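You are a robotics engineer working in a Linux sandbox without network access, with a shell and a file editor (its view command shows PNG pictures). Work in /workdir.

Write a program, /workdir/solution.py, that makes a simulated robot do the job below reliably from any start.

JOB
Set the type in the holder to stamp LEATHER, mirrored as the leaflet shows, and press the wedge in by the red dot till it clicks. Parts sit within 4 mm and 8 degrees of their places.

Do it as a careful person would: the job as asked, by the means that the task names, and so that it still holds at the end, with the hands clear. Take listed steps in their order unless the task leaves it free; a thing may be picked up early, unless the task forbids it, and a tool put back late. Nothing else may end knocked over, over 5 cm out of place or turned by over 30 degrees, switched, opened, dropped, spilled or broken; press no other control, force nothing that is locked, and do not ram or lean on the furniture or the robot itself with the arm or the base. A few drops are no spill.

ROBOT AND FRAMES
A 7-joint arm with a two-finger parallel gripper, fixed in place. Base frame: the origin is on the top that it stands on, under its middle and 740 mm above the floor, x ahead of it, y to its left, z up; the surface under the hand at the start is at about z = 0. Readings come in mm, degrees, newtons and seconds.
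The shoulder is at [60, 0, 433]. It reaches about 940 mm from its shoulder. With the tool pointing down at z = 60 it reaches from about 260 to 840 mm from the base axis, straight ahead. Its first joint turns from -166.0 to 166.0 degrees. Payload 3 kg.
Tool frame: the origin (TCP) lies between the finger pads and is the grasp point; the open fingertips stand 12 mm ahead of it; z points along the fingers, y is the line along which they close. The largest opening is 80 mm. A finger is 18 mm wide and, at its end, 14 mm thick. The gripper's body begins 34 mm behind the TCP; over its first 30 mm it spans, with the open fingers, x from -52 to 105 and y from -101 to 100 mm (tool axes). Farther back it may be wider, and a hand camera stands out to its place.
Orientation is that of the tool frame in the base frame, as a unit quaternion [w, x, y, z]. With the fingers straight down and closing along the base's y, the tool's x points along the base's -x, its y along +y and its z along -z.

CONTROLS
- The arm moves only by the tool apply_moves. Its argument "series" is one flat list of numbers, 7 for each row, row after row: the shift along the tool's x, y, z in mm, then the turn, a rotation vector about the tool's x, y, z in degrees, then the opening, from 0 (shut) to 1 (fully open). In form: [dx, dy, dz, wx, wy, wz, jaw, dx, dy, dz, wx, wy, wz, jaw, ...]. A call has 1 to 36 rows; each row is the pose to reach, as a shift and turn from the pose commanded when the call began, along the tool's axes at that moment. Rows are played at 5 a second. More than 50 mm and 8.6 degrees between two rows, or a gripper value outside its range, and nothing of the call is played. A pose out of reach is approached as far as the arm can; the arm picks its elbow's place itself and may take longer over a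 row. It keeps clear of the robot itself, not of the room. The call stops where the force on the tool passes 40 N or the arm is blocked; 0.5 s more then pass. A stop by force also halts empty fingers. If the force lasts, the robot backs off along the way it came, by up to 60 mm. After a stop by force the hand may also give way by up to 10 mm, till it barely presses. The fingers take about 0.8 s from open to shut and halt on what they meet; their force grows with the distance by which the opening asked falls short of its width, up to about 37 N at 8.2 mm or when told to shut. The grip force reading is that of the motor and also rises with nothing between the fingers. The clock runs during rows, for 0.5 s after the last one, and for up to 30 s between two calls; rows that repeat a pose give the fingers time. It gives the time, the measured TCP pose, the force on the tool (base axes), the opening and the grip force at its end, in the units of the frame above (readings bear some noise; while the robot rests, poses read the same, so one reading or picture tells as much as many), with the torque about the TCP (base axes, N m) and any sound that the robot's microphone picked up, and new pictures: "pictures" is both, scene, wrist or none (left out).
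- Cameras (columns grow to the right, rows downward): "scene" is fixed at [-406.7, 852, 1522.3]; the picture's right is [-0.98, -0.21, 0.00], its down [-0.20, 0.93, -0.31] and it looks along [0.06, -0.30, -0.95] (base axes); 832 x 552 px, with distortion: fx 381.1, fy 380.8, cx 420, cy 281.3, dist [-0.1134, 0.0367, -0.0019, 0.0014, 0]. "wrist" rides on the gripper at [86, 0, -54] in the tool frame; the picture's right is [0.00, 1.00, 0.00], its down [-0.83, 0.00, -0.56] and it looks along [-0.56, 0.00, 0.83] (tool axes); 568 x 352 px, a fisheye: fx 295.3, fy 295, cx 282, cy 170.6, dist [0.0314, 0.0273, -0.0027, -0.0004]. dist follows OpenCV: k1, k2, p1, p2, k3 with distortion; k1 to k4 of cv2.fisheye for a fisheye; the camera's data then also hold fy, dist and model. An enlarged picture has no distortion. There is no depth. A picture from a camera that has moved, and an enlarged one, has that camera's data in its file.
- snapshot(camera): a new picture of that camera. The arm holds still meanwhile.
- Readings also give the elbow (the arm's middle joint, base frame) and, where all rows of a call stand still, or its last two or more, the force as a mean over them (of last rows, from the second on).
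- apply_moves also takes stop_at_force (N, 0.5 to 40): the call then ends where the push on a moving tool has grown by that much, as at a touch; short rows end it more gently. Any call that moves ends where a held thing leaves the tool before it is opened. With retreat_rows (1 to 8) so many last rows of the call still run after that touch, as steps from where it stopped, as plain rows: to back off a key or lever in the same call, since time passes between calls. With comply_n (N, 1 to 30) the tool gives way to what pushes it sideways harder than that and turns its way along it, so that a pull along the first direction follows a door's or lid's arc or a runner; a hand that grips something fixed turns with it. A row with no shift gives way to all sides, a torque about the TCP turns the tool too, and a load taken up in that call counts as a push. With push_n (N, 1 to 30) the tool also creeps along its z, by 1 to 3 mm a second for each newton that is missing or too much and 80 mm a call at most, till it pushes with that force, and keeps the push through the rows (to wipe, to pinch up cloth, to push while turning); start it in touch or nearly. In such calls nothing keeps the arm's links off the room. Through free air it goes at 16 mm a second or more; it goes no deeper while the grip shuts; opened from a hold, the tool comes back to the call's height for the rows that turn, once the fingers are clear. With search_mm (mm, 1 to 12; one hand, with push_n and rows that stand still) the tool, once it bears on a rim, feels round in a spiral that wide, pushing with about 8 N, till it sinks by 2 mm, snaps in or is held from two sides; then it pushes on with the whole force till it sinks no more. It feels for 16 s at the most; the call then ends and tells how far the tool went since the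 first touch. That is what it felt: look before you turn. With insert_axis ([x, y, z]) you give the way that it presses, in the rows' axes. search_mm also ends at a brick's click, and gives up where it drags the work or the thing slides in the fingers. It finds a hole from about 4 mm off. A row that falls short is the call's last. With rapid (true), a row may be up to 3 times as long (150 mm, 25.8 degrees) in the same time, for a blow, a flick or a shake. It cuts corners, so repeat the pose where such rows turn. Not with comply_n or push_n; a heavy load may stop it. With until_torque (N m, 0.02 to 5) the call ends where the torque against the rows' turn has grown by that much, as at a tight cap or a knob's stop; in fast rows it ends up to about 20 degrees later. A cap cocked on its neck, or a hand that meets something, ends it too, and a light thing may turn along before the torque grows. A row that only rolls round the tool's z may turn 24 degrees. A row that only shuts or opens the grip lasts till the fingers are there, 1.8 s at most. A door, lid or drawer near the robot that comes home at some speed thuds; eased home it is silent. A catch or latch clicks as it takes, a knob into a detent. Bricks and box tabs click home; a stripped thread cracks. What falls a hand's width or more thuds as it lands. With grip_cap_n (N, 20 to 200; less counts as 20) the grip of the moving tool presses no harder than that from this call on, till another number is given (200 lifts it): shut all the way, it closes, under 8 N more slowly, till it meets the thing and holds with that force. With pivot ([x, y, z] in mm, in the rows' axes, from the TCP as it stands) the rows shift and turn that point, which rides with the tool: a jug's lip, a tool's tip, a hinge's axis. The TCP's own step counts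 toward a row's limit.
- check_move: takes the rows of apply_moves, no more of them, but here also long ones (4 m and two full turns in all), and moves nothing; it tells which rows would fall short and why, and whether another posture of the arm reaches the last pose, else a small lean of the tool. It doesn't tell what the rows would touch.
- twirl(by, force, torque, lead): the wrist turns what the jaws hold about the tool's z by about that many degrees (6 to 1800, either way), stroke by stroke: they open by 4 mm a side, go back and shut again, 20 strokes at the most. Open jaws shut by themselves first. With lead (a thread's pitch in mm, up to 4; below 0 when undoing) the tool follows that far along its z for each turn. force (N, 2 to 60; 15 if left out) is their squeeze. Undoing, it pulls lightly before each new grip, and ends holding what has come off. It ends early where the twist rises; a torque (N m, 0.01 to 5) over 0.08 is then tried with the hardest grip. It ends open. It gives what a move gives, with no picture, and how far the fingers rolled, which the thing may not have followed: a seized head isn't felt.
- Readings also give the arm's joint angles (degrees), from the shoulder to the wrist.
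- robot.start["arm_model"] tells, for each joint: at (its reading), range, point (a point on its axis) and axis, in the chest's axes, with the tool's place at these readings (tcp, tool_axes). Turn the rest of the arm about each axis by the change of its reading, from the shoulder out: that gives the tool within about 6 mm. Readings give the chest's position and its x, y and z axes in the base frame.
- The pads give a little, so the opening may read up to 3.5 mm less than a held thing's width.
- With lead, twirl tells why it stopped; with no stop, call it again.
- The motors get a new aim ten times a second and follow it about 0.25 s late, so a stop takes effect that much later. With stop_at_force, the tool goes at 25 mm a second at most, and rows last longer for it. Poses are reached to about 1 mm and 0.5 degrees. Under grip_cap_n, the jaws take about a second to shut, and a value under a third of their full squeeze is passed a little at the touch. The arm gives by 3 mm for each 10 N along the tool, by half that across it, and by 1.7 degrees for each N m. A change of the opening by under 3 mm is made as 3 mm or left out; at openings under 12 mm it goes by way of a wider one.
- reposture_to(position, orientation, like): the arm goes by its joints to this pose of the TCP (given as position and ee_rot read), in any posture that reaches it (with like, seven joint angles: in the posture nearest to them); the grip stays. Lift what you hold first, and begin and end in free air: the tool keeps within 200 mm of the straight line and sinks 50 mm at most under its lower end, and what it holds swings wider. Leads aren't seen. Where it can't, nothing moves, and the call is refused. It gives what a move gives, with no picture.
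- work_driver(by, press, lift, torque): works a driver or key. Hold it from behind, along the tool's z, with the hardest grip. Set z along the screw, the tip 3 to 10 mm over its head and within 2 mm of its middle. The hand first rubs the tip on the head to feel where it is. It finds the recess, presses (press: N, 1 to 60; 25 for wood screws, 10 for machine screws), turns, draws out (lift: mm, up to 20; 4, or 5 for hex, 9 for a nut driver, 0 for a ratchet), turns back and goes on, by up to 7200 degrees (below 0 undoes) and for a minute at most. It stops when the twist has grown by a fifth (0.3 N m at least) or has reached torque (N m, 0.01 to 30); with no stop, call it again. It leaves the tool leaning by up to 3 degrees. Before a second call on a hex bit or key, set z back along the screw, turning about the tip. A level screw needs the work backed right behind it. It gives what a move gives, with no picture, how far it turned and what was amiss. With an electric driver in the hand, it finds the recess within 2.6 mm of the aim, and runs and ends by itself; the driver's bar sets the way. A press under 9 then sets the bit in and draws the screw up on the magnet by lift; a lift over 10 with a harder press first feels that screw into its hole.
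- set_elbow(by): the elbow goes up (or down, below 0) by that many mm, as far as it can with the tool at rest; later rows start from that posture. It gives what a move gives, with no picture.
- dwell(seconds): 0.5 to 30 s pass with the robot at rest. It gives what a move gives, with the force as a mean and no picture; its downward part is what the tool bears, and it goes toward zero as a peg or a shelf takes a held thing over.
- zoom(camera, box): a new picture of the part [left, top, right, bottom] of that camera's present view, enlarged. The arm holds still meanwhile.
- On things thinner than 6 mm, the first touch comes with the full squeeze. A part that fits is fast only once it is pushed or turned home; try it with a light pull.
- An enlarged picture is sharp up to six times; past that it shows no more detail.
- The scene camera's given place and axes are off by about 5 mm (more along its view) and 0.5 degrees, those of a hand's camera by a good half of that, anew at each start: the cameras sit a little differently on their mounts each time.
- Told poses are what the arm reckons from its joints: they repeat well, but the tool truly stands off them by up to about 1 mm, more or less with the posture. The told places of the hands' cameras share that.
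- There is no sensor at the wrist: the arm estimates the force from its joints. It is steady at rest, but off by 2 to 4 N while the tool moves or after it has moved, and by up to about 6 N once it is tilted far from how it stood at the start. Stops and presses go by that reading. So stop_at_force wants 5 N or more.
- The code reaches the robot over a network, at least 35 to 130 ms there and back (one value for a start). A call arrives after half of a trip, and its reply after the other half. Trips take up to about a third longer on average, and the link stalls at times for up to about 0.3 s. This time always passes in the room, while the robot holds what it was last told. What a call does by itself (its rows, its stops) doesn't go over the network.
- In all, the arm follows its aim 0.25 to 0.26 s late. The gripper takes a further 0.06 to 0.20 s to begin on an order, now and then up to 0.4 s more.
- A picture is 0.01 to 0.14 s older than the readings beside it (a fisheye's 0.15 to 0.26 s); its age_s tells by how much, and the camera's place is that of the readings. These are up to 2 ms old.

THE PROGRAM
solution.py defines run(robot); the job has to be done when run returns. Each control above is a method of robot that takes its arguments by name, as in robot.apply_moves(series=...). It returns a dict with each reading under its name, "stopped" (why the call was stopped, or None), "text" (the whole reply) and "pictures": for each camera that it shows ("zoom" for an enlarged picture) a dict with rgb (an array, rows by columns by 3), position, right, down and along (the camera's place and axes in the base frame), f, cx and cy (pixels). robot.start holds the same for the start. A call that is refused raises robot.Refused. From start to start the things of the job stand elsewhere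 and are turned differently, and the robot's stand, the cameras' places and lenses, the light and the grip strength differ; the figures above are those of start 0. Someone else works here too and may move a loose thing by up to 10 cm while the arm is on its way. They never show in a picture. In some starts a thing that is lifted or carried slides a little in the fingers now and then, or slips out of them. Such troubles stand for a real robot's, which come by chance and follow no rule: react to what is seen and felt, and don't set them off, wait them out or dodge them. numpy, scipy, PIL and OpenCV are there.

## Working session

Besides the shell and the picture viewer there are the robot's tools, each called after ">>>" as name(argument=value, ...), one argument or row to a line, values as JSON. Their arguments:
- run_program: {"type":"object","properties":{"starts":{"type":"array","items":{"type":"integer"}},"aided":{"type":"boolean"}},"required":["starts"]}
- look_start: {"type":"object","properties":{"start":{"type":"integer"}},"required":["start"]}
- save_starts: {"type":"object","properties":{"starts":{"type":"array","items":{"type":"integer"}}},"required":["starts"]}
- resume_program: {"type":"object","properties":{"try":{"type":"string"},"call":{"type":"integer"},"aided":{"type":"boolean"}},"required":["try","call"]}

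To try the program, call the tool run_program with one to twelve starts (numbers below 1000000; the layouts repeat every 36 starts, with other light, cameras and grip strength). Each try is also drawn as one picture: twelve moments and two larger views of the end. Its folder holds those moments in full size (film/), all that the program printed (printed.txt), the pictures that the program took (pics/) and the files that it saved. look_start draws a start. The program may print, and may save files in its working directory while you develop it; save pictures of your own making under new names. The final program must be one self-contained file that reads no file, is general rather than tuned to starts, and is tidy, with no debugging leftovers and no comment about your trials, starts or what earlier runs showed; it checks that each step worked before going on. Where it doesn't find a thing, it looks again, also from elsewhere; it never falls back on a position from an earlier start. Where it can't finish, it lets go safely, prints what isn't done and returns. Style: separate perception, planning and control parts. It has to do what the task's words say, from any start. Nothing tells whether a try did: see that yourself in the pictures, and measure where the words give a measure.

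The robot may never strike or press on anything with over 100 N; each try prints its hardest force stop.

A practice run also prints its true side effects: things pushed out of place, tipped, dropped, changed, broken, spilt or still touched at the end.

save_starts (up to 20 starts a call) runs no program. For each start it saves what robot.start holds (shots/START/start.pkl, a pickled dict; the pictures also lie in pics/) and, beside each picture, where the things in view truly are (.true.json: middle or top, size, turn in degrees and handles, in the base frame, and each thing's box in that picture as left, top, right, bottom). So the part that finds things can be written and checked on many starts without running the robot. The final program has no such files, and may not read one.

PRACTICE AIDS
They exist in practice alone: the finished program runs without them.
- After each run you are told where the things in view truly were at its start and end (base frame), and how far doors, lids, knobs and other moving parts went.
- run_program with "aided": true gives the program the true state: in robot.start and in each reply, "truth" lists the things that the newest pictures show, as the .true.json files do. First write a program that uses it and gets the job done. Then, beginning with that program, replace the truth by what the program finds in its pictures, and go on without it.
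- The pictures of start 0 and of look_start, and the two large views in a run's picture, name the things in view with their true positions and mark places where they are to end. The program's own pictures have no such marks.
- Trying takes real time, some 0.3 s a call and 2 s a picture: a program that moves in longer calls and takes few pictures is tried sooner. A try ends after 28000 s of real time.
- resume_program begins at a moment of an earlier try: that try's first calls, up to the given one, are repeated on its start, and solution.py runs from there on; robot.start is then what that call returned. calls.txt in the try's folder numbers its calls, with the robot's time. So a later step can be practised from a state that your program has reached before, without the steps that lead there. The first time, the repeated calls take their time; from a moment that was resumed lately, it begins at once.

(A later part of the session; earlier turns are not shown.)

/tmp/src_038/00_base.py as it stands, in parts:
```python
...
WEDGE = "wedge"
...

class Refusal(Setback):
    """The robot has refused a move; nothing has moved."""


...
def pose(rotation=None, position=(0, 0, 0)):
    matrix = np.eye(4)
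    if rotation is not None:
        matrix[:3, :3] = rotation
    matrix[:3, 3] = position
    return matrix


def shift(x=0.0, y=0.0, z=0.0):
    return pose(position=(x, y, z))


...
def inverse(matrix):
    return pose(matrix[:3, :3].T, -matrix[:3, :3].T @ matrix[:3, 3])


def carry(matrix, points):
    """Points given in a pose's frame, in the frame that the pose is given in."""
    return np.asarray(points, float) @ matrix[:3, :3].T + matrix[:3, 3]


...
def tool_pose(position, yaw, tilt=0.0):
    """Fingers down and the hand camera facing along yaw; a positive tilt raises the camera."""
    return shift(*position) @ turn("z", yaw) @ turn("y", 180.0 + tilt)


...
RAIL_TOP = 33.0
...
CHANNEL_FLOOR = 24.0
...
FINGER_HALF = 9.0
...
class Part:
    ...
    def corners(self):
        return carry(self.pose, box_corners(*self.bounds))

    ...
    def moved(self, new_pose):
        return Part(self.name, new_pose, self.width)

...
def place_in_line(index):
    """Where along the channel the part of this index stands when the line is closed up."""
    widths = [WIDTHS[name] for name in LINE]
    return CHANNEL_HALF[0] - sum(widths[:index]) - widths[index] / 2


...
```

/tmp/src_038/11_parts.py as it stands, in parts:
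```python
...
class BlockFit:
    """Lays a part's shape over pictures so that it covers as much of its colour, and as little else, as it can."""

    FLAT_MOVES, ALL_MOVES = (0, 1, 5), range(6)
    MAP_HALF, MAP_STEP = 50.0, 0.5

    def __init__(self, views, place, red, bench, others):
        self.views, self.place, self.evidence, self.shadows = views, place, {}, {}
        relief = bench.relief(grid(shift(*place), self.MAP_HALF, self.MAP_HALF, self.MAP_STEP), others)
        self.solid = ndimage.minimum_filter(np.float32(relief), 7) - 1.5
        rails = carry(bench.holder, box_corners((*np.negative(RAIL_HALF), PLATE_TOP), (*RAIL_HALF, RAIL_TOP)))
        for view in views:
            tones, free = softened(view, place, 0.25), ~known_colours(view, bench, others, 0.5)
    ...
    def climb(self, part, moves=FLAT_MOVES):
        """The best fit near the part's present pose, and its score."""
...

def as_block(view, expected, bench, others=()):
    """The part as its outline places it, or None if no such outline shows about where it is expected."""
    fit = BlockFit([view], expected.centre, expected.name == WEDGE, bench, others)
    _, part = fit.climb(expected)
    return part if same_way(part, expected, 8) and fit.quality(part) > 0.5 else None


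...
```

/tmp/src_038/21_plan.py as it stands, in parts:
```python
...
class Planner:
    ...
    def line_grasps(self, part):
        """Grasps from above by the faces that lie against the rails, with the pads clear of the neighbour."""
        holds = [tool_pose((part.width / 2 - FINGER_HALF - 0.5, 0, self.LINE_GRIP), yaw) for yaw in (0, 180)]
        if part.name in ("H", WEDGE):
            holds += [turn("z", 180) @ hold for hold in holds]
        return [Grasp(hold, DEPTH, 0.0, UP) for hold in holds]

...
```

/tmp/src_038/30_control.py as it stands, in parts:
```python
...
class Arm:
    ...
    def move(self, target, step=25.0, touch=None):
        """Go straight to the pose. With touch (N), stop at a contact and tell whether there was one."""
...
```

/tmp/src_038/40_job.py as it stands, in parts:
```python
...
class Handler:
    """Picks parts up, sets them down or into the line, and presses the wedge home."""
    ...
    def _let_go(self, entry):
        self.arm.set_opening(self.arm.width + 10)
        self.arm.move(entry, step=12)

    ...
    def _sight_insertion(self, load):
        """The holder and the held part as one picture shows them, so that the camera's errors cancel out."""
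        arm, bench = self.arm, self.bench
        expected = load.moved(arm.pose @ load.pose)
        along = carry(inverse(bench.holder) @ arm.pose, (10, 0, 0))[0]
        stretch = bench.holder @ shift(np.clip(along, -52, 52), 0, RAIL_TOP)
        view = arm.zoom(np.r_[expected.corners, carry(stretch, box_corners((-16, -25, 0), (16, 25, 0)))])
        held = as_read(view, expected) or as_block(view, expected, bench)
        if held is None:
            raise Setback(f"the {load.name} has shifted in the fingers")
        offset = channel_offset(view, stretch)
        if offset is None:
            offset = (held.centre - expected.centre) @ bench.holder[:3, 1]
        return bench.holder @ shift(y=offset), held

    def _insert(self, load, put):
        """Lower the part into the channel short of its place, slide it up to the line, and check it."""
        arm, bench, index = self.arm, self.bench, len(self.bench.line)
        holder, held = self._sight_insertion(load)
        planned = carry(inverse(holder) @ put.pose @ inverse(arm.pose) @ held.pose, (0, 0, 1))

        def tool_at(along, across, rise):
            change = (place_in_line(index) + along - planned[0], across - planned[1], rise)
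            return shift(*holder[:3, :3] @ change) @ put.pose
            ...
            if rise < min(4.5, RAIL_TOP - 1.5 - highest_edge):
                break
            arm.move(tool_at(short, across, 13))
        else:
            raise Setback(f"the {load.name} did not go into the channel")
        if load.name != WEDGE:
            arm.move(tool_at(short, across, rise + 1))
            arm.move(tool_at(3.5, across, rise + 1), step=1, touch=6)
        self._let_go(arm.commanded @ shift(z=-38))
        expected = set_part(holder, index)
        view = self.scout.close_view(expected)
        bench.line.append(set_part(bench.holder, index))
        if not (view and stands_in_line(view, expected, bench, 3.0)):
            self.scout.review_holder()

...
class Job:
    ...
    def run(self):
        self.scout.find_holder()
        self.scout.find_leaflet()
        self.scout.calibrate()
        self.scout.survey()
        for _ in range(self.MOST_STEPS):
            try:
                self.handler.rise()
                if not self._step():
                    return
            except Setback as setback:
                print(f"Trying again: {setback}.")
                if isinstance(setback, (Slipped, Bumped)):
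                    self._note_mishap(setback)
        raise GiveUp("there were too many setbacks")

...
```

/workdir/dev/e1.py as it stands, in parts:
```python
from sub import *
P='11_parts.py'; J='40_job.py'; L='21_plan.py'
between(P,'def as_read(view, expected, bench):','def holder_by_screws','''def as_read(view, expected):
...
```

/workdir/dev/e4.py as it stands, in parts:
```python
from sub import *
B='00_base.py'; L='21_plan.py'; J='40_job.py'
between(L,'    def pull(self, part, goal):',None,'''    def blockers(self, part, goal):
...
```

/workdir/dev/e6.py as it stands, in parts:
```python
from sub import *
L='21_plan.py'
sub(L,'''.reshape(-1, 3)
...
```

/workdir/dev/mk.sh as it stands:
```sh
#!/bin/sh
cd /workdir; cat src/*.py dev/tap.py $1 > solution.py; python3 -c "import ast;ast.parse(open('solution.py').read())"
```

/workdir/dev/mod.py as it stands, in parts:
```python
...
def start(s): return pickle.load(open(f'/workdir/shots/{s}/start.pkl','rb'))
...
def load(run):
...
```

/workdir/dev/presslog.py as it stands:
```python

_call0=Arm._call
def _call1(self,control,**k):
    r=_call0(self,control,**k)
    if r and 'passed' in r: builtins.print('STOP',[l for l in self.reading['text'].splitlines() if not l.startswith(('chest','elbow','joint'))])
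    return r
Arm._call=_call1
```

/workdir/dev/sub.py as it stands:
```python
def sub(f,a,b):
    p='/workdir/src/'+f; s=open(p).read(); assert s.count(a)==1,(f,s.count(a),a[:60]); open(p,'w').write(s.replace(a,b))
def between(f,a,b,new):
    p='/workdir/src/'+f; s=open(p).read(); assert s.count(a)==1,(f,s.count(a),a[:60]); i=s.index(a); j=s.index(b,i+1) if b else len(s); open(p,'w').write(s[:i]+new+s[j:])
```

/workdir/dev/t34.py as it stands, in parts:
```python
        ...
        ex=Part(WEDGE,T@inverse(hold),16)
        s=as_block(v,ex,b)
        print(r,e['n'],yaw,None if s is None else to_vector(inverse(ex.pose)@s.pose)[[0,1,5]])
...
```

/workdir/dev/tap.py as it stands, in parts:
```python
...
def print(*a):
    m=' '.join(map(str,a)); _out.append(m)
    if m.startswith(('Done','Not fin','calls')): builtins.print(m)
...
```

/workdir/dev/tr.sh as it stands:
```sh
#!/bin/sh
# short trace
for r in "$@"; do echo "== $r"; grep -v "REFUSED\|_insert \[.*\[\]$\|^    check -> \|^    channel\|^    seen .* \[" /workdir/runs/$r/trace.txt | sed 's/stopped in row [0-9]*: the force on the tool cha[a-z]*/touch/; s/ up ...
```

View /workdir/pics/m.png

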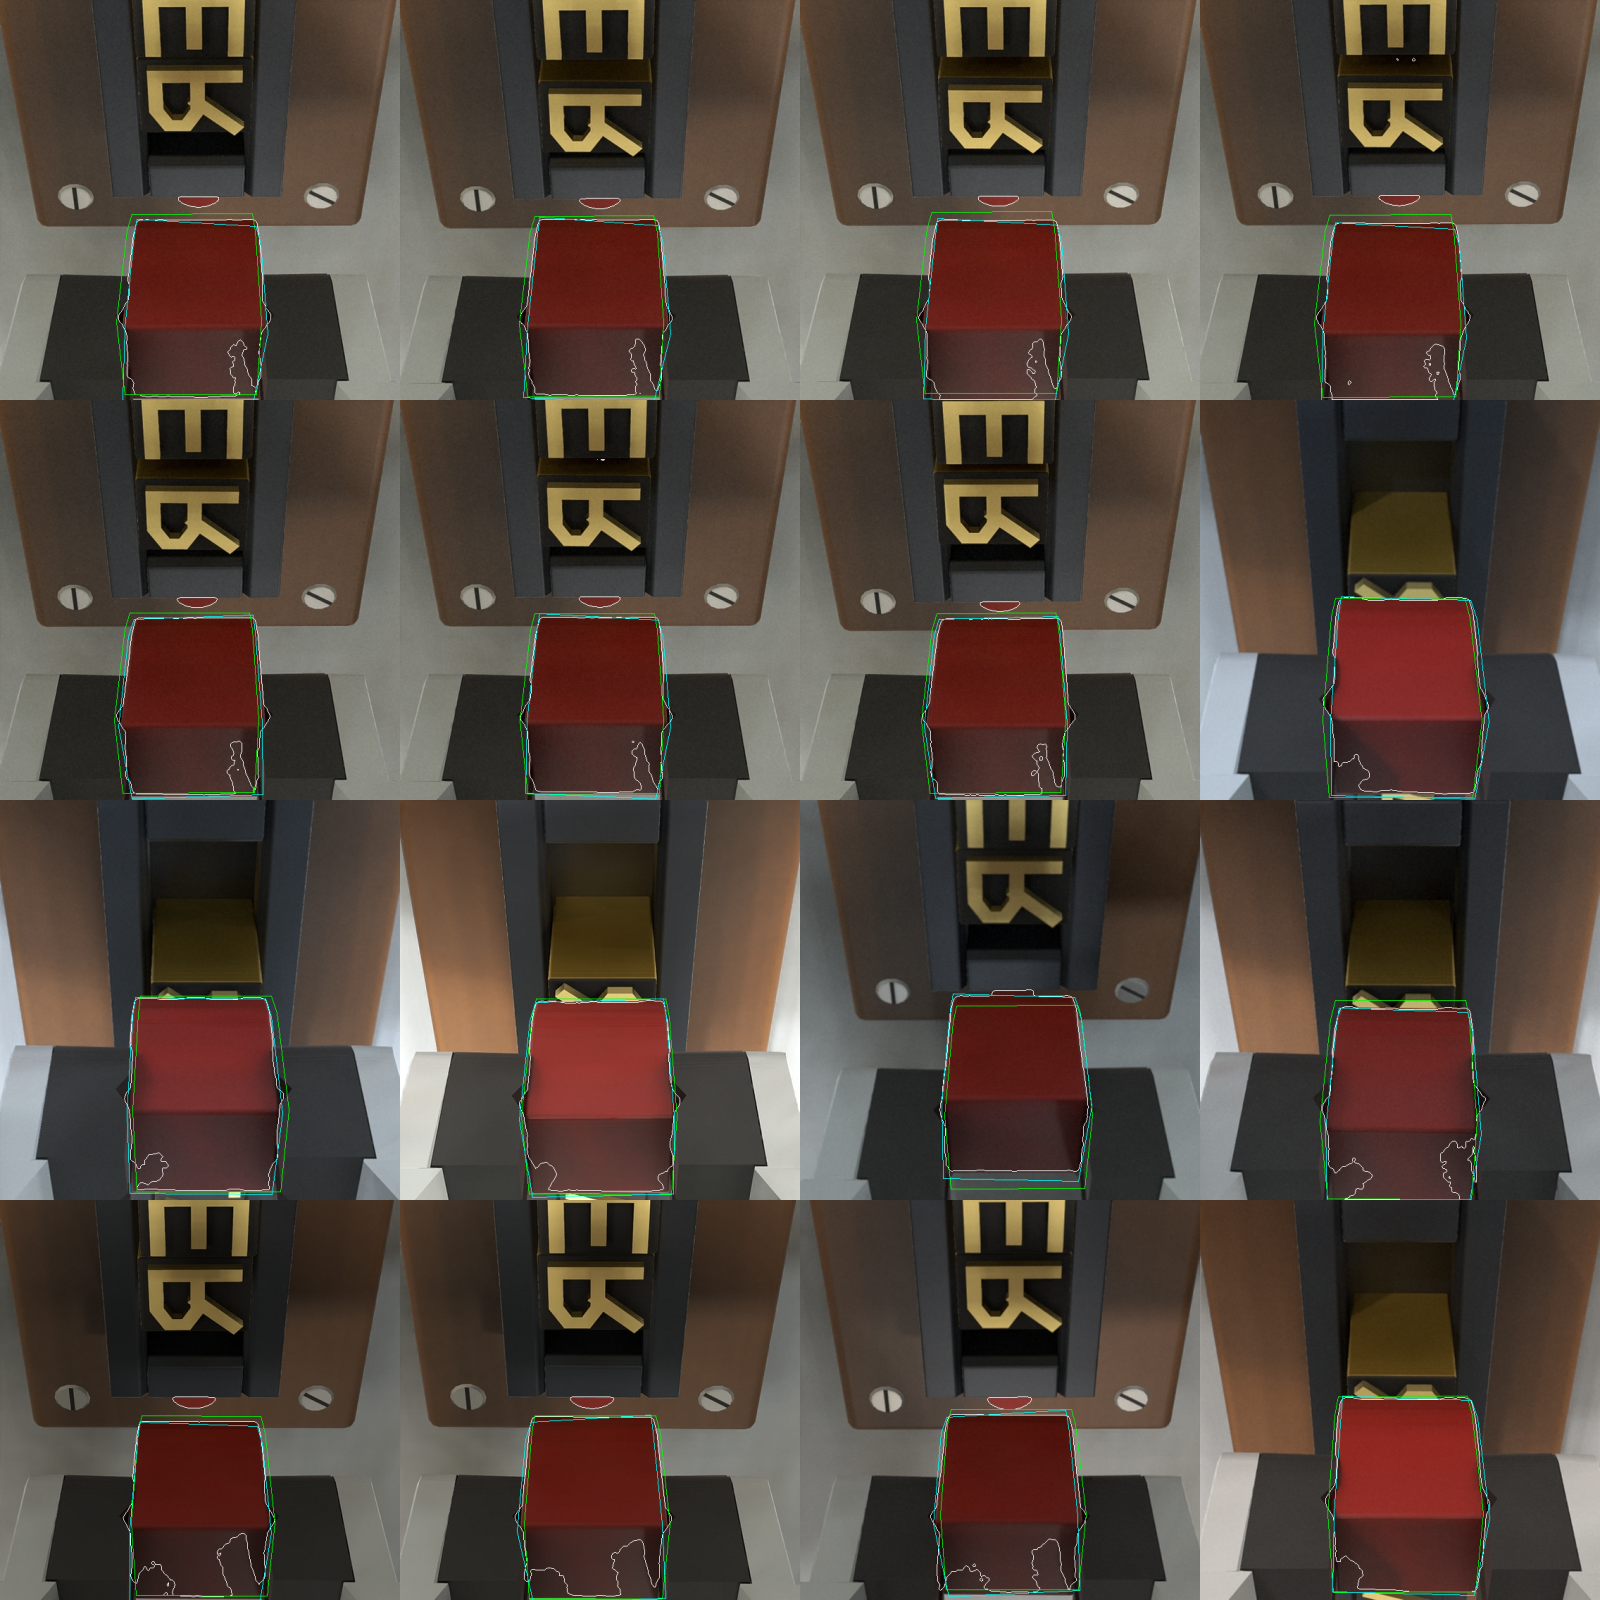

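```bash
cd /workdir/dev && python3 - <<'E'
from sub import *
sub('00_base.py','''class Refusal(Setback):''','''class Blocked(Setback):
    """The held part does not go into the channel."""


class Refusal(Setback):''')
sub('11_parts.py','''    FLAT_MOVES, ALL_MOVES = (0, 1, 5), range(6)
''','''    SHIFTS, FLAT_MOVES, ALL_MOVES = (0, 1), (0, 1, 5), range(6)
''')
sub('11_parts.py','''def as_block(view, expected, bench, others=()):''','''def as_block(view, expected, bench, others=(), moves=BlockFit.FLAT_MOVES):''')
sub('11_parts.py','''    _, part = fit.climb(expected)
''','''    _, part = fit.climb(expected, moves)
''')
sub('21_plan.py','''        holds = [tool_pose((part.width / 2 - FINGER_HALF - 0.5, 0, self.LINE_GRIP), yaw) for yaw in (0, 180)]
''','''        inset = 3.0 if part.name == WEDGE else 0.5  # the wedge has no room to come down short of its place
        holds = [tool_pose((part.width / 2 - FINGER_HALF - inset, 0, self.LINE_GRIP), yaw) for yaw in (0, 180)]
''')
sub('40_job.py','''as_block(view, expected, bench)
''','''as_block(view, expected, bench, moves=BlockFit.SHIFTS)
''')
between('40_job.py','''    def _insert(self, load, put):''','''        self._let_go(arm.commanded @ shift(z=-38))''','''    def _feel_for_channel(self, load, put, tool_at):
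        """Lower the part till it is in the channel, and tell where that is: along, across and how high.

        If it lands on a rail, it is tried to either side; if it lands higher up, farther from its neighbour.
        """
        arm, highest_edge = self.arm, load.moved(put.pose @ load.pose).corners[::2, 2].max()
        for along in (-1.0, -3.0) if load.name == WEDGE else (-5.0, -8.0):
            arm.move(tool_at(along, 0, 0) @ shift(z=-36))
            for across in (0, 0.8, -0.8, 1.6, -1.6, 2.4, -2.4):
                if not arm.move(tool_at(along, across, 13), step=5, touch=10):
                    arm.move(tool_at(along, across, -3), step=1.5, touch=8)
                rise = arm.pose[2, 3] - put.pose[2, 3]
                if rise < min(4.5, RAIL_TOP - 1.5 - highest_edge):
                    return along, across, rise
                if rise > RAIL_TOP + 1.5 - CHANNEL_FLOOR:
                    break
                arm.move(tool_at(along, across, 13))
            arm.move(tool_at(along, across, 0) @ shift(z=-36))
        raise Blocked(f"the {load.name} did not go into the channel")

    def _insert(self, load, put):
        """Lower the part into the channel short of its place, slide it up to the line, and check it."""
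        arm, bench, index = self.arm, self.bench, len(self.bench.line)
        holder, held = self._sight_insertion(load)
        planned = carry(inverse(holder) @ put.pose @ inverse(arm.pose) @ held.pose, (0, 0, 1))

        def tool_at(along, across, rise):
            change = (place_in_line(index) + along - planned[0], across - planned[1], rise)
            return shift(*holder[:3, :3] @ change) @ put.pose

        along, across, rise = self._feel_for_channel(load, put, tool_at)
        if load.name != WEDGE:
            arm.move(tool_at(along, across, rise + 1))
            arm.move(tool_at(3.5, across, rise + 1), step=1, touch=6)
''')
sub('40_job.py','''                if isinstance(setback, (Slipped, Bumped)):
''','''                self.holder_known &= not isinstance(setback, Blocked)
                if isinstance(setback, (Slipped, Bumped)):
''')
E
cd .. && sed -i 's/s=as_block(v,ex,b)/s=as_block(v,ex,b,moves=(0,1)); s0=as_block(v,ex,b); q=BlockFit([v],ex.centre,True,b,()); print("   q %.2f %.2f"%(q.quality(s),q.quality(s0)),end=" ")/' dev/t34.py && python3 dev/t34.py 040_start166 040_start164 $(cd runs; ls -d 033_* 037_*)
```

```text
   q 0.74 0.73 040_start166 282 180 [-1.7 -0.4  0. ]
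   q 0.74 0.72 040_start166 329 180 [-1.2 -0.3  0. ]
   q 0.75 0.73 040_start166 356 180 [-1.9 -0.6  0. ]
   q 0.75 0.75 040_start166 383 180 [-2.5 -0.4  0. ]
   q 0.76 0.74 040_start166 410 180 [-1.  -0.6  0. ]
   q 0.72 0.71 040_start166 437 180 [-0.4 -0.4  0. ]
   q 0.75 0.75 040_start166 464 180 [-0.8 -0.4  0. ]
   q 0.80 0.79 040_start164 284 0 [0.9 0.6 0. ]
   q 0.72 0.71 033_start122 240 0 [ 0.3 -0.6  0. ]
   q 0.69 0.68 033_start123 474 0 [ 0.3 -0.3  0. ]
   q 0.75 0.74 033_start124 315 180 [2.1 0.6 0. ]
   q 0.69 0.69 033_start125 258 0 [2.1 0.4 0. ]
   q 0.64 0.64 033_start126 288 180 [-1.5  0.6  0. ]
   q 0.65 0.64 033_start126 335 180 [-0.6  0.4  0. ]
   q 0.68 0.66 033_start127 351 180 [-0.9  0.6  0. ]
   q 0.85 0.83 033_start128 290 0 [0.3 0.6 0. ]
   q 0.84 0.83 033_start129 267 0 [ 1.7 -0.8  0. ]
   q 0.77 0.75 033_start130 284 180 [0.1 0.2 0. ]
   q 0.72 0.71 033_start131 600 0 [ 0.2 -0.7  0. ]
   q 0.79 0.77 033_start132 272 0 [ 1.7 -1.2  0. ]
   q 0.94 0.93 033_start134 359 180 [0.5 1.3 0. ]
   q 0.86 0.84 037_start124 285 180 [1.2 0.6 0. ]
   q 0.91 0.89 037_start144 307 180 [-0.9  0.   0. ]
```

```bash
cd /workdir && dev/mk.sh dev/presslog.py; awk 'length>120' src/*.py; echo ok
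```

```text
ok
```

>>> run_program(
  starts=[166,157,148,144],
)

```text
start 166: the program ran to its end; ended at 494 s after 323 calls; force stops 0; side effects: none; picture: runs/041_start166/film.png
truly, at the start (base frame, mm): letter l type middle [324.0, 65.0, 12.0], turned -159.0 degrees; letter e type middle [493.0, 26.0, 12.0], turned -153.0 degrees; letter a type middle [636.0, -168.0, 12.0], turned -174.0 degrees; letter t type middle [366.0, -54.0, 12.0], turned 117.0 degrees; letter h type middle [713.0, -502.0, 12.0], turned 59.0 degrees; letter e type middle [527.0, -407.0, 12.0], turned -10.0 degrees; letter r type middle [259.0, 121.0, 12.0], turned -120.0 degrees; locking wedge middle [754.0, -365.0, 8.0], turned -59.0 degrees; letter f type middle [318.0, 0.0, 12.0], turned -48.0 degrees; letter p type middle [672.0, -254.0, 12.0], turned -40.0 degrees; stamp leaflet middle [718.0, 34.0, 133.0], turned -44.0 degrees; letter k type middle [672.0, -353.0, 12.0], turned -51.0 degrees
truly, at the end (base frame, mm): letter l type middle [547.0, -200.0, 36.0], turned -45.0 degrees; letter e type middle [495.0, -149.0, 36.0], turned -45.0 degrees; letter a type middle [527.0, -180.0, 36.0], turned -45.0 degrees; letter t type middle [516.0, -170.0, 36.0], turned -45.0 degrees; letter h type middle [506.0, -159.0, 36.0], turned 135.0 degrees; letter e type middle [538.0, -191.0, 36.0], turned -45.0 degrees; letter r type middle [485.0, -139.0, 36.0], turned -45.0 degrees; locking wedge middle [473.0, -126.0, 35.0], turned -45.0 degrees; letter p type middle [672.0, -254.0, 12.0], turned -40.0 degrees; stamp leaflet middle [718.0, 34.0, 133.0], turned -44.0 degrees; letter k type middle [672.0, -353.0, 12.0], turned -51.0 degrees;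 letter f type middle [318.0, 0.0, 12.0], turned -48.0 degrees
Done: the line is set for LEATHER, mirrored, and the wedge has clicked.
calls 323 pics 76 t 493.9 cpu 50 setbacks 0 slips 0 refusals 0

start 157: the program ran to its end; ended at 513 s after 264 calls; force stops 0; side effects: none; picture: runs/041_start157/film.png
truly, at the start (base frame, mm): letter l type middle [162.0, -285.0, 12.0], turned 102.0 degrees; letter e type middle [148.0, -196.0, 12.0], turned 54.0 degrees; letter a type middle [489.0, -589.0, 12.0], turned -94.0 degrees; letter t type middle [214.0, -264.0, 12.0], turned 180.0 degrees; letter h type middle [422.0, -737.0, 12.0], turned 60.0 degrees; letter e type middle [487.0, -529.0, 12.0], turned 78.0 degrees; letter r type middle [19.0, -241.0, 12.0], turned -2.0 degrees; locking wedge middle [565.0, -407.0, 8.0], turned 146.0 degrees; letter f type middle [106.0, -212.0, 12.0], turned -48.0 degrees; letter p type middle [460.0, -467.0, 12.0], turned -40.0 degrees; letter k type middle [460.0, -566.0, 12.0], turned -51.0 degrees
truly, at the end (base frame, mm): letter l type middle [335.0, -412.0, 36.0], turned -45.0 degrees; letter e type middle [148.0, -196.0, 12.0], turned 54.0 degrees; letter a type middle [315.0, -392.0, 36.0], turned -45.0 degrees; letter t type middle [303.0, -381.0, 36.0], turned -45.0 degrees; letter h type middle [455.0, -827.0, 12.0], turned 59.0 degrees; letter e type middle [326.0, -403.0, 36.0], turned -45.0 degrees; letter r type middle [19.0, -241.0, 12.0], turned -2.0 degrees; locking wedge middle [565.0, -407.0, 8.0], turned 146.0 degrees; letter p type middle [460.0, -467.0, 12.0], turned -40.0 degrees; letter k type middle [460.0, -566.0, 12.0], turned -51.0 degrees; letter f type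 middle [106.0, -212.0, 12.0], turned -48.0 degrees; stamp leaflet middle [395.0, -138.0, 133.0], turned -50.0 degrees
Not finished: the H cannot be reached. Left to do: set the H, set the E, set the R, set the wedge, press the wedge home.
calls 264 pics 81 t 513.4 cpu 156 setbacks 3 slips 2 refusals 0

start 148: the program ran to its end; ended at 592 s after 418 calls; force stops 0; side effects: none; picture: runs/041_start148/film.png
truly, at the start (base frame, mm): letter l type middle [283.0, 300.0, 12.0], turned 38.0 degrees; letter e type middle [322.0, 391.0, 12.0], turned 160.0 degrees; letter a type middle [617.0, 280.0, 12.0], turned -87.0 degrees; letter t type middle [456.0, 355.0, 12.0], turned 171.0 degrees; letter h type middle [740.0, 37.0, 12.0], turned -162.0 degrees; letter e type middle [558.0, 46.0, 12.0], turned 8.0 degrees; letter r type middle [163.0, 344.0, 12.0], turned -20.0 degrees; locking wedge middle [691.0, 135.0, 8.0], turned 105.0 degrees; stamp leaflet middle [587.0, 527.0, 133.0], turned -11.0 degrees; letter p type middle [655.0, 295.0, 12.0], turned 5.0 degrees; letter f type middle [225.0, 225.0, 12.0], turned -3.0 degrees; letter k type middle [725.0, 225.0, 12.0], turned -6.0 degrees
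truly, at the end (base frame, mm): letter l type middle [528.0, 245.0, 36.0], turned 0.0 degrees; letter e type middle [515.0, 245.0, 36.0], turned 0.0 degrees; letter a type middle [500.0, 245.0, 36.0], turned 0.0 degrees; letter t type middle [485.0, 245.0, 36.0], turned 0.0 degrees; letter h type middle [470.0, 245.0, 36.0], turned 180.0 degrees; letter e type middle [455.0, 245.0, 36.0], turned 0.0 degrees; letter r type middle [441.0, 245.0, 36.0], turned 0.0 degrees; locking wedge middle [424.0, 245.0, 35.0], turned 0.0 degrees; letter p type middle [655.0, 295.0, 12.0], turned 5.0 degrees; stamp leaflet middle [587.0, 527.0, 133.0], turned -11.0 degrees; letter k type middle [725.0, 225.0, 12.0], turned -6.0 degrees; letter f type middle [225.0, 225.0, 12.0], turned -3.0 degrees
Done: the line is set for LEATHER, mirrored, and the wedge has clicked.
calls 418 pics 122 t 591.5 cpu 61 setbacks 4 slips 3 refusals 0

start 144: the program ran to its end; ended at 468 s after 323 calls; force stops 1, the hardest at 40 N; side effects: none; picture: runs/041_start144/film.png
truly, at the start (base frame, mm): letter l type middle [279.0, 298.0, 12.0], turned 44.0 degrees; letter e type middle [190.0, 269.0, 12.0], turned -145.0 degrees; letter a type middle [296.0, -210.0, 12.0], turned -144.0 degrees; letter t type middle [236.0, 170.0, 12.0], turned -124.0 degrees; letter e type middle [364.0, -141.0, 12.0], turned 171.0 degrees; letter r type middle [129.0, 343.0, 12.0], turned 13.0 degrees; locking wedge middle [246.0, -265.0, 8.0], turned 30.0 degrees; stamp leaflet middle [481.0, 102.0, 133.0], turned -95.0 degrees; letter p type middle [295.0, -155.0, 12.0], turned -85.0 degrees; letter k type middle [225.0, -225.0, 12.0], turned -96.0 degrees
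truly, at the end (base frame, mm): letter l type middle [245.0, -28.0, 36.0], turned -90.0 degrees; letter e type middle [245.0, 45.0, 36.0], turned -90.0 degrees; letter a type middle [245.0, 0.0, 36.0], turned -90.0 degrees; letter t type middle [245.0, 15.0, 36.0], turned -90.0 degrees; letter h type middle [245.0, 30.0, 36.0], turned -90.0 degrees; letter e type middle [245.0, -15.0, 36.0], turned -90.0 degrees; letter r type middle [245.0, 61.0, 36.0], turned -90.0 degrees; locking wedge middle [245.0, 76.0, 35.0], turned 90.0 degrees; stamp leaflet middle [481.0, 102.0, 133.0], turned -95.0 degrees; letter p type middle [295.0, -155.0, 12.0], turned -85.0 degrees; letter f type middle [225.0, 275.0, 12.0], turned -93.0 degrees; letter k type middle [225.0, -225.0, 12.0], turned -96.0 degrees
STOP ['t: 459.6', 'position: [244.8, 83.2, 57.4]', 'ee_rot: [0.0, 1.0, 0.003, 0.0]', 'ft_force: [-2.1, -0.3, -0.3]', 'moment: [0.03, -0.2, -0.02]', 'gripper_width: 0.0', 'grip_force: 0.0', 'heard: snap', 'stops so far: 1, the hardest at 40 N', 'stopped in row 16: the force on the tool passed its limit at 40 N (the readings are from after the stop); the commanded pose is now the measured one']
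Done: the line is set for LEATHER, mirrored, and the wedge has clicked.
calls 323 pics 77 t 467.8 cpu 42 setbacks 0 slips 0 refusals 6
```

```bash
cd /workdir && W=200 dev/tr.sh 041_start157 | tail -60; W=200 dev/tr.sh 041_start144 | tail -22
```

```text
 #118 t=169 move [18.4 0.8 48.5] F [-2. -1. -0.4] w 17.4 touch []
 #120 t=172 move [24.5 1.2 48.9] F [-3.3 -1.2 -0.5] w 17.4 touch []
#124 t=176 carry T[ 213 -264 12] yaw180 LINE tilt -0->-0 cost 2.8 to [ 301.6 -380.9 46.5]
 #134 t=192 swing [-19.5 7. 82.8] F [-0.8 -1.1 -0.7] w 0.0 the held thing left the tool; the commanded []
Trying again: the part slipped out of the fingers.
#134 t=192 look_over [ 287.3 -357. 82.8]
 scan -> +wedge[ 563 -407 10]? +unrea[ 275 -354 34]? -wedge
 read_line -> [0, 1, 2] of 3
 scan -> +unrea[ 275 -351 34]? +wedge[ 563 -408 10]? -wedge -unrea
#143 t=202 examine unrea[ 275 -351 34]?
 scan -> +unrea[ 275 -355 34]? -unrea
 examine -> +unrea~[ 274 -354 38] up[ 0 -1 0] yaw-127 lean39 -unrea
#163 t=269 carry unrea~[ 274 -354 38] up[ 0 -1 0] yaw-127 lean39 table tilt -0->-35 cost 3.8 to [ 257.6 -529.6 17.7]
 #175 t=312 move [ 81.1 -137.1 16.4] F [ 1. -0.6 -1. ] w 13.8 touch []
 read_line -> [0, 1, 2] of 3
 scan -> +unrea[ 255 -525 10]? +wedge[ 563 -408 10]? -wedge
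#182 t=321 examine unrea[ 255 -525 10]?
 scan -> +unrea[ 254 -525 10]? -unrea
 examine -> +unrea[ 254 -525 9] up[ 0 -1 0] yaw-60 -unrea
#202 t=375 examine unrea[-294 -112 10]?
 face -> NO VIEW
 face -> NO VIEW
 face -> NO VIEW
 face -> NO VIEW
 face -> NO VIEW
 face -> NO VIEW
#202 t=375 examine unrea[-294 -112 10]?
 face -> NO VIEW
 face -> NO VIEW
 face -> NO VIEW
 face -> NO VIEW
 face -> NO VIEW
 face -> NO VIEW
#202 t=375 examine unrea[-294 -112 10]?
 face -> NO VIEW
 face -> NO VIEW
 face -> NO VIEW
 face -> NO VIEW
 face -> NO VIEW
 face -> NO VIEW
#202 t=375 examine unrea[-294 -112 10]?
 face -> NO VIEW
 face -> NO VIEW
 face -> NO VIEW
 face -> NO VIEW
 face -> NO VIEW
 face -> NO VIEW
#202 t=375 carry unrea[ 254 -525 9] up[ 0 -1 0] yaw-60 table tilt 49->-35 cost 5.2 to [ 257.9 -533.8 20.4]
 #215 t=411 move [ 84.6 -139.4 19.9] F [ 1.3 -1. 0.2] w 13.8 touch []
#217 t=414 examine unrea[ 255 -525 12]?
 scan -> +T[ 253 -526 12] yaw-159
 examine -> +T[ 253 -526 12] yaw-160 -T
#225 t=427 carry T[ 253 -526 12] yaw-160 LINE tilt -0->-0 cost 2.0 to [ 301.6 -380.9 46.5]
 #242 t=452 move [ 7.9 1.1 47.1] F [-1.6 -0.4 -0.8] w 17.1 touch []
#246 t=455 carry H[ 422 -738 12] yaw61 table tilt -20->-20 cost 10.6 to [ 248.4 -525.4 16.9]
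Trying again: the H was not gripped as planned.
#256 t=472 examine unrea[ 423 -738 12]?
 scan -> +H[ 454 -829 12] yaw59
Not finished: the H cannot be reached. Left to do: set the H, set the E, set the R, set the wedge, press the wedge home.
calls 264 pics 81 t 513.4 cpu 156 setbacks 3 slips 2 refusals 0
 scan -> +wedge[ 246 -265 10]? -wedge
 read_line -> [0, 1, 2, 3, 4, 5, 6] of 7
 scan -> +wedge[ 246 -265 10]? -wedge
#258 t=356 examine wedge[ 246 -265 10]?
 scan -> +wedge[ 244 -264 10]? -wedge
 examine -> +wedge[ 245 -265 8] up[1 0 0] yaw-150 -wedge
#266 t=366 carry wedge[ 245 -265 8] up[1 0 0] yaw-150 table tilt -35->55 cost 5.9 to [ 241.3 -338.5 20. ]
 #279 t=393 move [363.7 -4.8 20.3] F [-0.8 -3. 3.6] w 17.2 touch []
#282 t=397 examine wedge[ 231 -335 10]?
 scan -> +wedge[ 232 -336 10]?
 examine -> +wedge[ 231 -335 11] yaw-19 -wedge
#293 t=413 carry wedge[ 231 -335 11] yaw-19 LINE tilt -0->-0 cost 8.8 to [248.2 78.6 50.2]
 seen wedge None
 #310 t=443 move [-53.9 4.1 49.6] F [-3.8 -1.9 2.1] w 17.2 touch []
#314 t=447 press_wedge 
 #315 t=448 set_opening [-53.4 11. 87.3] F [ 0.2 -1.2 0.4] w 0.0 []
 #317 t=456 move [-58.2 0.1 65. ] F [ 0.9 -2.3 0.5] w 0.0 []
 #318 t=460 move [-58.1 0.6 57.4] F [ 0.3 -2.1 -0.3] w 0.0 stopped in row 16: the force on the tool pas ['heard: snap']
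 #319 t=460 move [-59.5 0.1 96.1] F [ 1.4 -1.4 -0.1] w 0.0 []
 read_line -> [0, 1, 2, 3, 4, 5, 6, 7] of 8
Done: the line is set for LEATHER, mirrored, and the wedge has clicked.
calls 323 pics 77 t 467.8 cpu 42 setbacks 0 slips 0 refusals 6
```

```bash
cd /workdir && cat > dev/short.py <<'E'

_S={'on':True,'off':0.0}
_pil=place_in_line; _sil=stands_in_line; _ins=Handler._insert; _run2=run
def place_in_line(i): return _pil(i)+(_S['off'] if i==6 else 0)
def stands_in_line(view,expected,bench,play): return True if _S['on'] and expected.name=='R' and len(bench.line)>=7 else _sil(view,expected,bench,play)
def _insert(self,load,put):
    if load.name==WEDGE: _S['on']=False
    _S['off']=_S['amount'] if _S['on'] and load.name=='R' else 0.0
    try: return _ins(self,load,put)
    finally: _S['off']=0.0
Handler._insert=_insert
def run(robot):
    _S.update(on=True,off=0.0,amount=-8.0 if robot.start['position'][1]>0 else -12.0); builtins.print('short by',_S['amount']+3.5); _run2(robot)
E
dev/mk.sh dev/short.py; echo ok
```

```text
ok
```

>>> run_program(
  starts=[150,154],
  aided=true,
)

```text
start 150: the program ran to its end; ended at 509 s after 333 calls; force stops 0; side effects: none; picture: runs/042_start150/film.png
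truly, at the start (base frame, mm): letter l type middle [428.0, 75.0, 12.0], turned 100.0 degrees; letter e type middle [408.0, -58.0, 12.0], turned 163.0 degrees; letter a type middle [655.0, -315.0, 12.0], turned 114.0 degrees; letter t type middle [345.0, -108.0, 12.0], turned -9.0 degrees; letter h type middle [711.0, -315.0, 12.0], turned -103.0 degrees; letter e type middle [449.0, -242.0, 12.0], turned -12.0 degrees; letter r type middle [345.0, 83.0, 12.0], turned -78.0 degrees; locking wedge middle [705.0, -203.0, 8.0], turned -108.0 degrees; letter f type middle [318.0, 0.0, 12.0], turned -48.0 degrees; stamp leaflet middle [775.0, -57.0, 133.0], turned -38.0 degrees; letter p type middle [672.0, -254.0, 12.0], turned -40.0 degrees
truly, at the end (base frame, mm): letter l type middle [547.0, -200.0, 36.0], turned -45.0 degrees; letter e type middle [538.0, -191.0, 36.0], turned -45.0 degrees; letter a type middle [527.0, -180.0, 36.0], turned -45.0 degrees; letter t type middle [516.0, -169.0, 36.0], turned -45.0 degrees; letter h type middle [505.0, -159.0, 36.0], turned -45.0 degrees; letter e type middle [495.0, -148.0, 36.0], turned -45.0 degrees; letter r type middle [445.0, 29.0, 12.0], turned -21.0 degrees; locking wedge middle [473.0, -126.0, 35.0], turned -46.0 degrees; letter p type middle [672.0, -254.0, 12.0], turned -40.0 degrees; letter k type middle [672.0, -353.0, 12.0], turned -51.0 degrees; letter f type middle [318.0, 0.0, 12.0], turned -48.0 degrees; stamp leaflet middle [775.0, -57.0, 133.0], turned -38.0 degrees
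short by -8.5
Not finished: the wedge has clicked, but the line does not read right. Left to do: check the line.
calls 333 pics 89 t 509.1 cpu 69 setbacks 1 slips 0 refusals 0

start 154: the program ran to its end; ended at 461 s after 302 calls; force stops 0; side effects: none; picture: runs/042_start154/film.png
truly, at the start (base frame, mm): letter l type middle [228.0, 239.0, 12.0], turned 57.0 degrees; letter e type middle [330.0, 282.0, 12.0], turned -153.0 degrees; letter a type middle [675.0, 254.0, 12.0], turned 142.0 degrees; letter t type middle [282.0, 190.0, 12.0], turned 171.0 degrees; letter h type middle [642.0, 141.0, 12.0], turned 96.0 degrees; letter e type middle [546.0, 124.0, 12.0], turned 110.0 degrees; letter r type middle [146.0, 323.0, 12.0], turned -39.0 degrees; locking wedge middle [759.0, 252.0, 8.0], turned -57.0 degrees; stamp leaflet middle [448.0, 445.0, 133.0], turned 10.0 degrees; letter f type middle [175.0, 175.0, 12.0], turned -3.0 degrees
truly, at the end (base frame, mm): letter l type middle [478.0, 195.0, 36.0], turned 0.0 degrees; letter e type middle [465.0, 195.0, 36.0], turned 0.0 degrees; letter a type middle [450.0, 195.0, 36.0], turned 0.0 degrees; letter t type middle [435.0, 195.0, 36.0], turned 0.0 degrees; letter h type middle [420.0, 195.0, 36.0], turned -180.0 degrees; letter e type middle [405.0, 195.0, 36.0], turned 0.0 degrees; letter r type middle [390.0, 195.0, 36.0], turned 0.0 degrees; locking wedge middle [374.0, 195.0, 35.0], turned 0.0 degrees; stamp leaflet middle [448.0, 445.0, 133.0], turned 10.0 degrees; letter p type middle [605.0, 245.0, 12.0], turned 5.0 degrees; letter f type middle [175.0, 175.0, 12.0], turned -3.0 degrees; letter k type middle [675.0, 175.0, 12.0], turned -6.0 degrees
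short by -4.5
Done: the line is set for LEATHER, mirrored, and the wedge has clicked.
calls 302 pics 72 t 460.6 cpu 45 setbacks 0 slips 0 refusals 0
```

```bash
cd /workdir && ls && ls tries 2>/dev/null | tail -20; cat dev/short.py; cat dev/tr.sh; W=200 dev/tr.sh 042_start150 | tail -70
```

```text
dev
pics
runs
shots
solution.py
src
start0
survey.py
survey.txt

_S={'on':True,'off':0.0}
_pil=place_in_line; _sil=stands_in_line; _ins=Handler._insert; _run2=run
def place_in_line(i): return _pil(i)+(_S['off'] if i==6 else 0)
def stands_in_line(view,expected,bench,play): return True if _S['on'] and expected.name=='R' and len(bench.line)>=7 else _sil(view,expected,bench,play)
def _insert(self,load,put):
    if load.name==WEDGE: _S['on']=False
    _S['off']=_S['amount'] if _S['on'] and load.name=='R' else 0.0
    try: return _ins(self,load,put)
    finally: _S['off']=0.0
Handler._insert=_insert
def run(robot):
    _S.update(on=True,off=0.0,amount=-8.0 if robot.start['position'][1]>0 else -12.0); builtins.print('short by',_S['amount']+3.5); _run2(robot)
#!/bin/sh
# short trace
for r in "$@"; do echo "== $r"; grep -v "REFUSED\|_insert \[.*\[\]$\|^    check -> \|^    channel\|^    seen .* \[" /workdir/runs/$r/trace.txt | sed 's/stopped in row [0-9]*: the force on the tool cha[a-z]*/touch/; s/ up\[0 0 1\]//g; s/  */ /g' | cut -c1-${W:-210}; done
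== 042_start150
 calibrate -> holder [ 510.4 -161.5] -44.9 leaflet [775.9 -53.8] -38 mount [-0.6 -0.6 -0.2 -0. 0.1 0.2] t=45
#25 t=45 look_over [283.9 22.1 0. ]
 scan -> +L[429 77 12] yaw100 +R[346 84 12] yaw-78 +F[319 1 12] yaw-48 +E[ 451 -241 12] yaw-11 +E[409 -57 12] yaw163 +T[ 346 -107 12] yaw-9
#34 t=50 look_over [ 489.2 -182.7 0. ]
 scan -> +wedge[ 705 -202 10]? +H[ 713 -314 12] yaw77 +K[ 674 -353 12] yaw-51 +A[ 657 -314 12] yaw113 +P[ 674 -253 12] yaw-39
#41 t=54 look_over [ 694.6 -387.5 0. ]
 scan -> +wedge[ 706 -202 10]? -wedge
#44 t=60 carry L[429 77 12] yaw100 LINE tilt -0->-0 cost 2.1 to [ 545.8 -196.8 46.5]
 #60 t=82 _feel_for_channel [43.9 -0.4 59.5] F [-0.8 -1.1 1.1] w 17.0 []
 #61 t=84 _feel_for_channel [43.9 -0.3 46.3] F [-1.8 -2. 6.1] w 17.0 []
#67 t=91 carry E[409 -57 12] yaw163 LINE tilt -0->-0 cost 2.6 to [ 537. -188. 46.5]
 #81 t=110 _feel_for_channel [32.3 -0.4 59.8] F [ 0.9 -0.6 2.3] w 17.0 []
 #82 t=113 _feel_for_channel [32.1 -0.2 46.7] F [ 0.9 -0.9 3.3] w 17.0 touch []
#88 t=120 carry A[ 657 -314 12] yaw113 LINE tilt -0->-0 cost 2.6 to [ 527.4 -178.4 46.5]
 scan -> +wedge[ 706 -202 10]? -wedge
 #103 t=140 _feel_for_channel [17.3 -0.7 59.5] F [-0.2 -0.5 2.1] w 17.3 []
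 #104 t=143 _feel_for_channel [17.5 -0.5 46.3] F [0.3 0.3 2.5] w 17.3 touch []
#110 t=150 carry T[ 346 -107 12] yaw-9 LINE tilt -0->-0 cost 1.9 to [ 515.7 -166.8 46.5]
 #124 t=170 _feel_for_channel [ 3.8 -0.3 59.3] F [0.1 0.4 1. ] w 17.2 []
 #125 t=173 _feel_for_channel [ 3.9 -0.4 46.7] F [-1.7 0.9 0.3] w 17.2 touch []
#131 t=179 carry H[ 713 -314 12] yaw77 LINE tilt -0->-0 cost 1.6 to [ 505.5 -156.5 46.5]
 #146 t=198 _feel_for_channel [-10.6 -1. 59.7] F [ 0.8 -1.1 0. ] w 17.2 []
 #147 t=201 _feel_for_channel [-10.6 -0.9 46.3] F [ 1. -1.6 1. ] w 17.2 touch []
#153 t=207 carry E[ 451 -241 12] yaw-11 LINE tilt -0->-0 cost 1.5 to [ 494.5 -145.6 46.5]
 #167 t=226 _feel_for_channel [-27.6 -0.7 59.2] F [-0.4 -0.1 0.2] w 17.0 []
 #168 t=229 _feel_for_channel [-27.2 -0.3 46.3] F [-0.7 -0.1 1.2] w 17.0 touch []
#174 t=235 carry R[346 84 12] yaw-78 LINE tilt -0->-0 cost 2.4 to [ 484.9 -136.1 46.5]
 #188 t=253 _feel_for_channel [-53.4 -0.9 59.5] F [ 2.1 -1. 1.8] w 17.2 []
 #189 t=256 _feel_for_channel [-52.7 -0.6 46.6] F [ 0.4 -1. 2.9] w 17.2 touch []
 read_line -> [0, 1, 2, 3, 4, 5, 6] of 7
 scan -> +wedge[ 705 -202 10]? +R[ 479 -131 36] yaw-44 -wedge
#200 t=266 carry R[ 479 -131 36] yaw-44 table tilt 10->10 cost 10.3 to [436.3 33.1 27. ]
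Trying again: the R does not lie as it did.
 read_line -> [0, 1, 2, 3, 4, 5, 6] of 7
 scan -> +wedge[ 706 -202 10]? +R[ 480 -131 36] yaw-44 -wedge -R
#210 t=282 carry R[ 480 -131 36] yaw-44 table tilt -10->-10 cost 10.7 to [436.2 33.1 27.6]
 #221 t=305 _set_down [-190.2 85.4 27.7] F [0.6 0.6 1.6] w 16.9 touch []
 read_line -> [0, 1, 2, 3, 4, 5, 6] of 7
 scan -> +wedge[ 705 -202 10]? +R[447 29 11] yaw-20 -wedge
 read_line -> [0, 1, 2, 3, 4, 5, 6] of 7
 scan -> +wedge[ 706 -202 10]? -wedge
#231 t=314 examine wedge[ 706 -202 10]?
 scan -> +wedge[ 706 -202 10]? -wedge
 examine -> +wedge[ 706 -202 8] up[1 0 0] yaw71 -wedge TRUE {'name': 'locking wedge', 'centre': [705.0, -203.0, 8.0], 'size': [16.0, 18.0, 21.0], 'yaw': -108.0, 'tilt': 90, 'foot_top_z': [0.0, 16.0]}
#249 t=354 carry wedge[ 706 -202 8] up[1 0 0] yaw71 table tilt -0->-0 cost 13.3 to [ 595.5 -309.9 14.5]
 #261 t=384 _set_down [165.1 -45.1 13.9] F [ 1.7 -1. 2.5] w 17.2 touch []
#263 t=387 examine wedge[ 595 -310 8]?
 scan -> +wedge[ 595 -310 10]?
 examine -> +wedge[ 596 -309 8] up[1 0 0] yaw-31 -wedge TRUE {'name': 'locking wedge', 'centre': [594.0, -310.0, 8.0], 'size': [16.0, 18.0, 21.0], 'yaw': 150.0, 'tilt': 90, 'foot_top_z': [0.0, 16.0]}
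#276 t=410 carry wedge[ 596 -309 8] up[1 0 0] yaw-31 table tilt -35->55 cost 5.7 to [ 459.3 -246.1 20. ]
 #289 t=444 _set_down [ 23.8 -96.1 21.3] F [ 0.9 -0.1 2.4] w 17.0 touch []
#292 t=448 examine wedge[ 457 -236 10]?
 scan -> +wedge[ 459 -236 10]?
 examine -> +wedge[ 458 -236 10] yaw102 -wedge TRUE {'name': 'locking wedge', 'centre': [457.0, -237.0, 11.0], 'size': [16.0, 18.0, 21.0], 'yaw': -79.0, 'tilt': 0, 'foot_top_z': [0.0, 21.0]}
#299 t=456 carry wedge[ 458 -236 10] yaw102 LINE tilt -0->-0 cost 1.2 to [ 472.6 -123.7 46.5]
 seen wedge None
 #313 t=478 _feel_for_channel [-56.3 -1.5 59.5] F [0.3 0.3 0.2] w 17.0 []
 #314 t=480 _feel_for_channel [-56. -0.7 47.9] F [-1.9 -0.8 2.6] w 17.0 touch []
#318 t=484 press_wedge 
 #319 t=485 press_wedge [-56.4 -1.1 85.6] F [-1.5 0.2 -0.7] w 0.0 []
 #321 t=488 press_wedge [-53.4 0.1 65.4] F [ 0.1 -0.4 1.9] w 0.0 []
 #322 t=493 press_wedge [-53.5 0.1 57.8] F [ 0.5 -0.5 2.1] w 0.0 touch ['heard: snap']
 #323 t=494 press_wedge [-54. -0.5 94.9] F [ 2.1 0.5 -1.5] w 0.0 []
 read_line -> [0, 1, 2, 3, 4, 5, 7] of 8
Not finished: the wedge has clicked, but the line does not read right. Left to do: check the line.
calls 333 pics 89 t 509.1 cpu 69 setbacks 1 slips 0 refusals 0
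```

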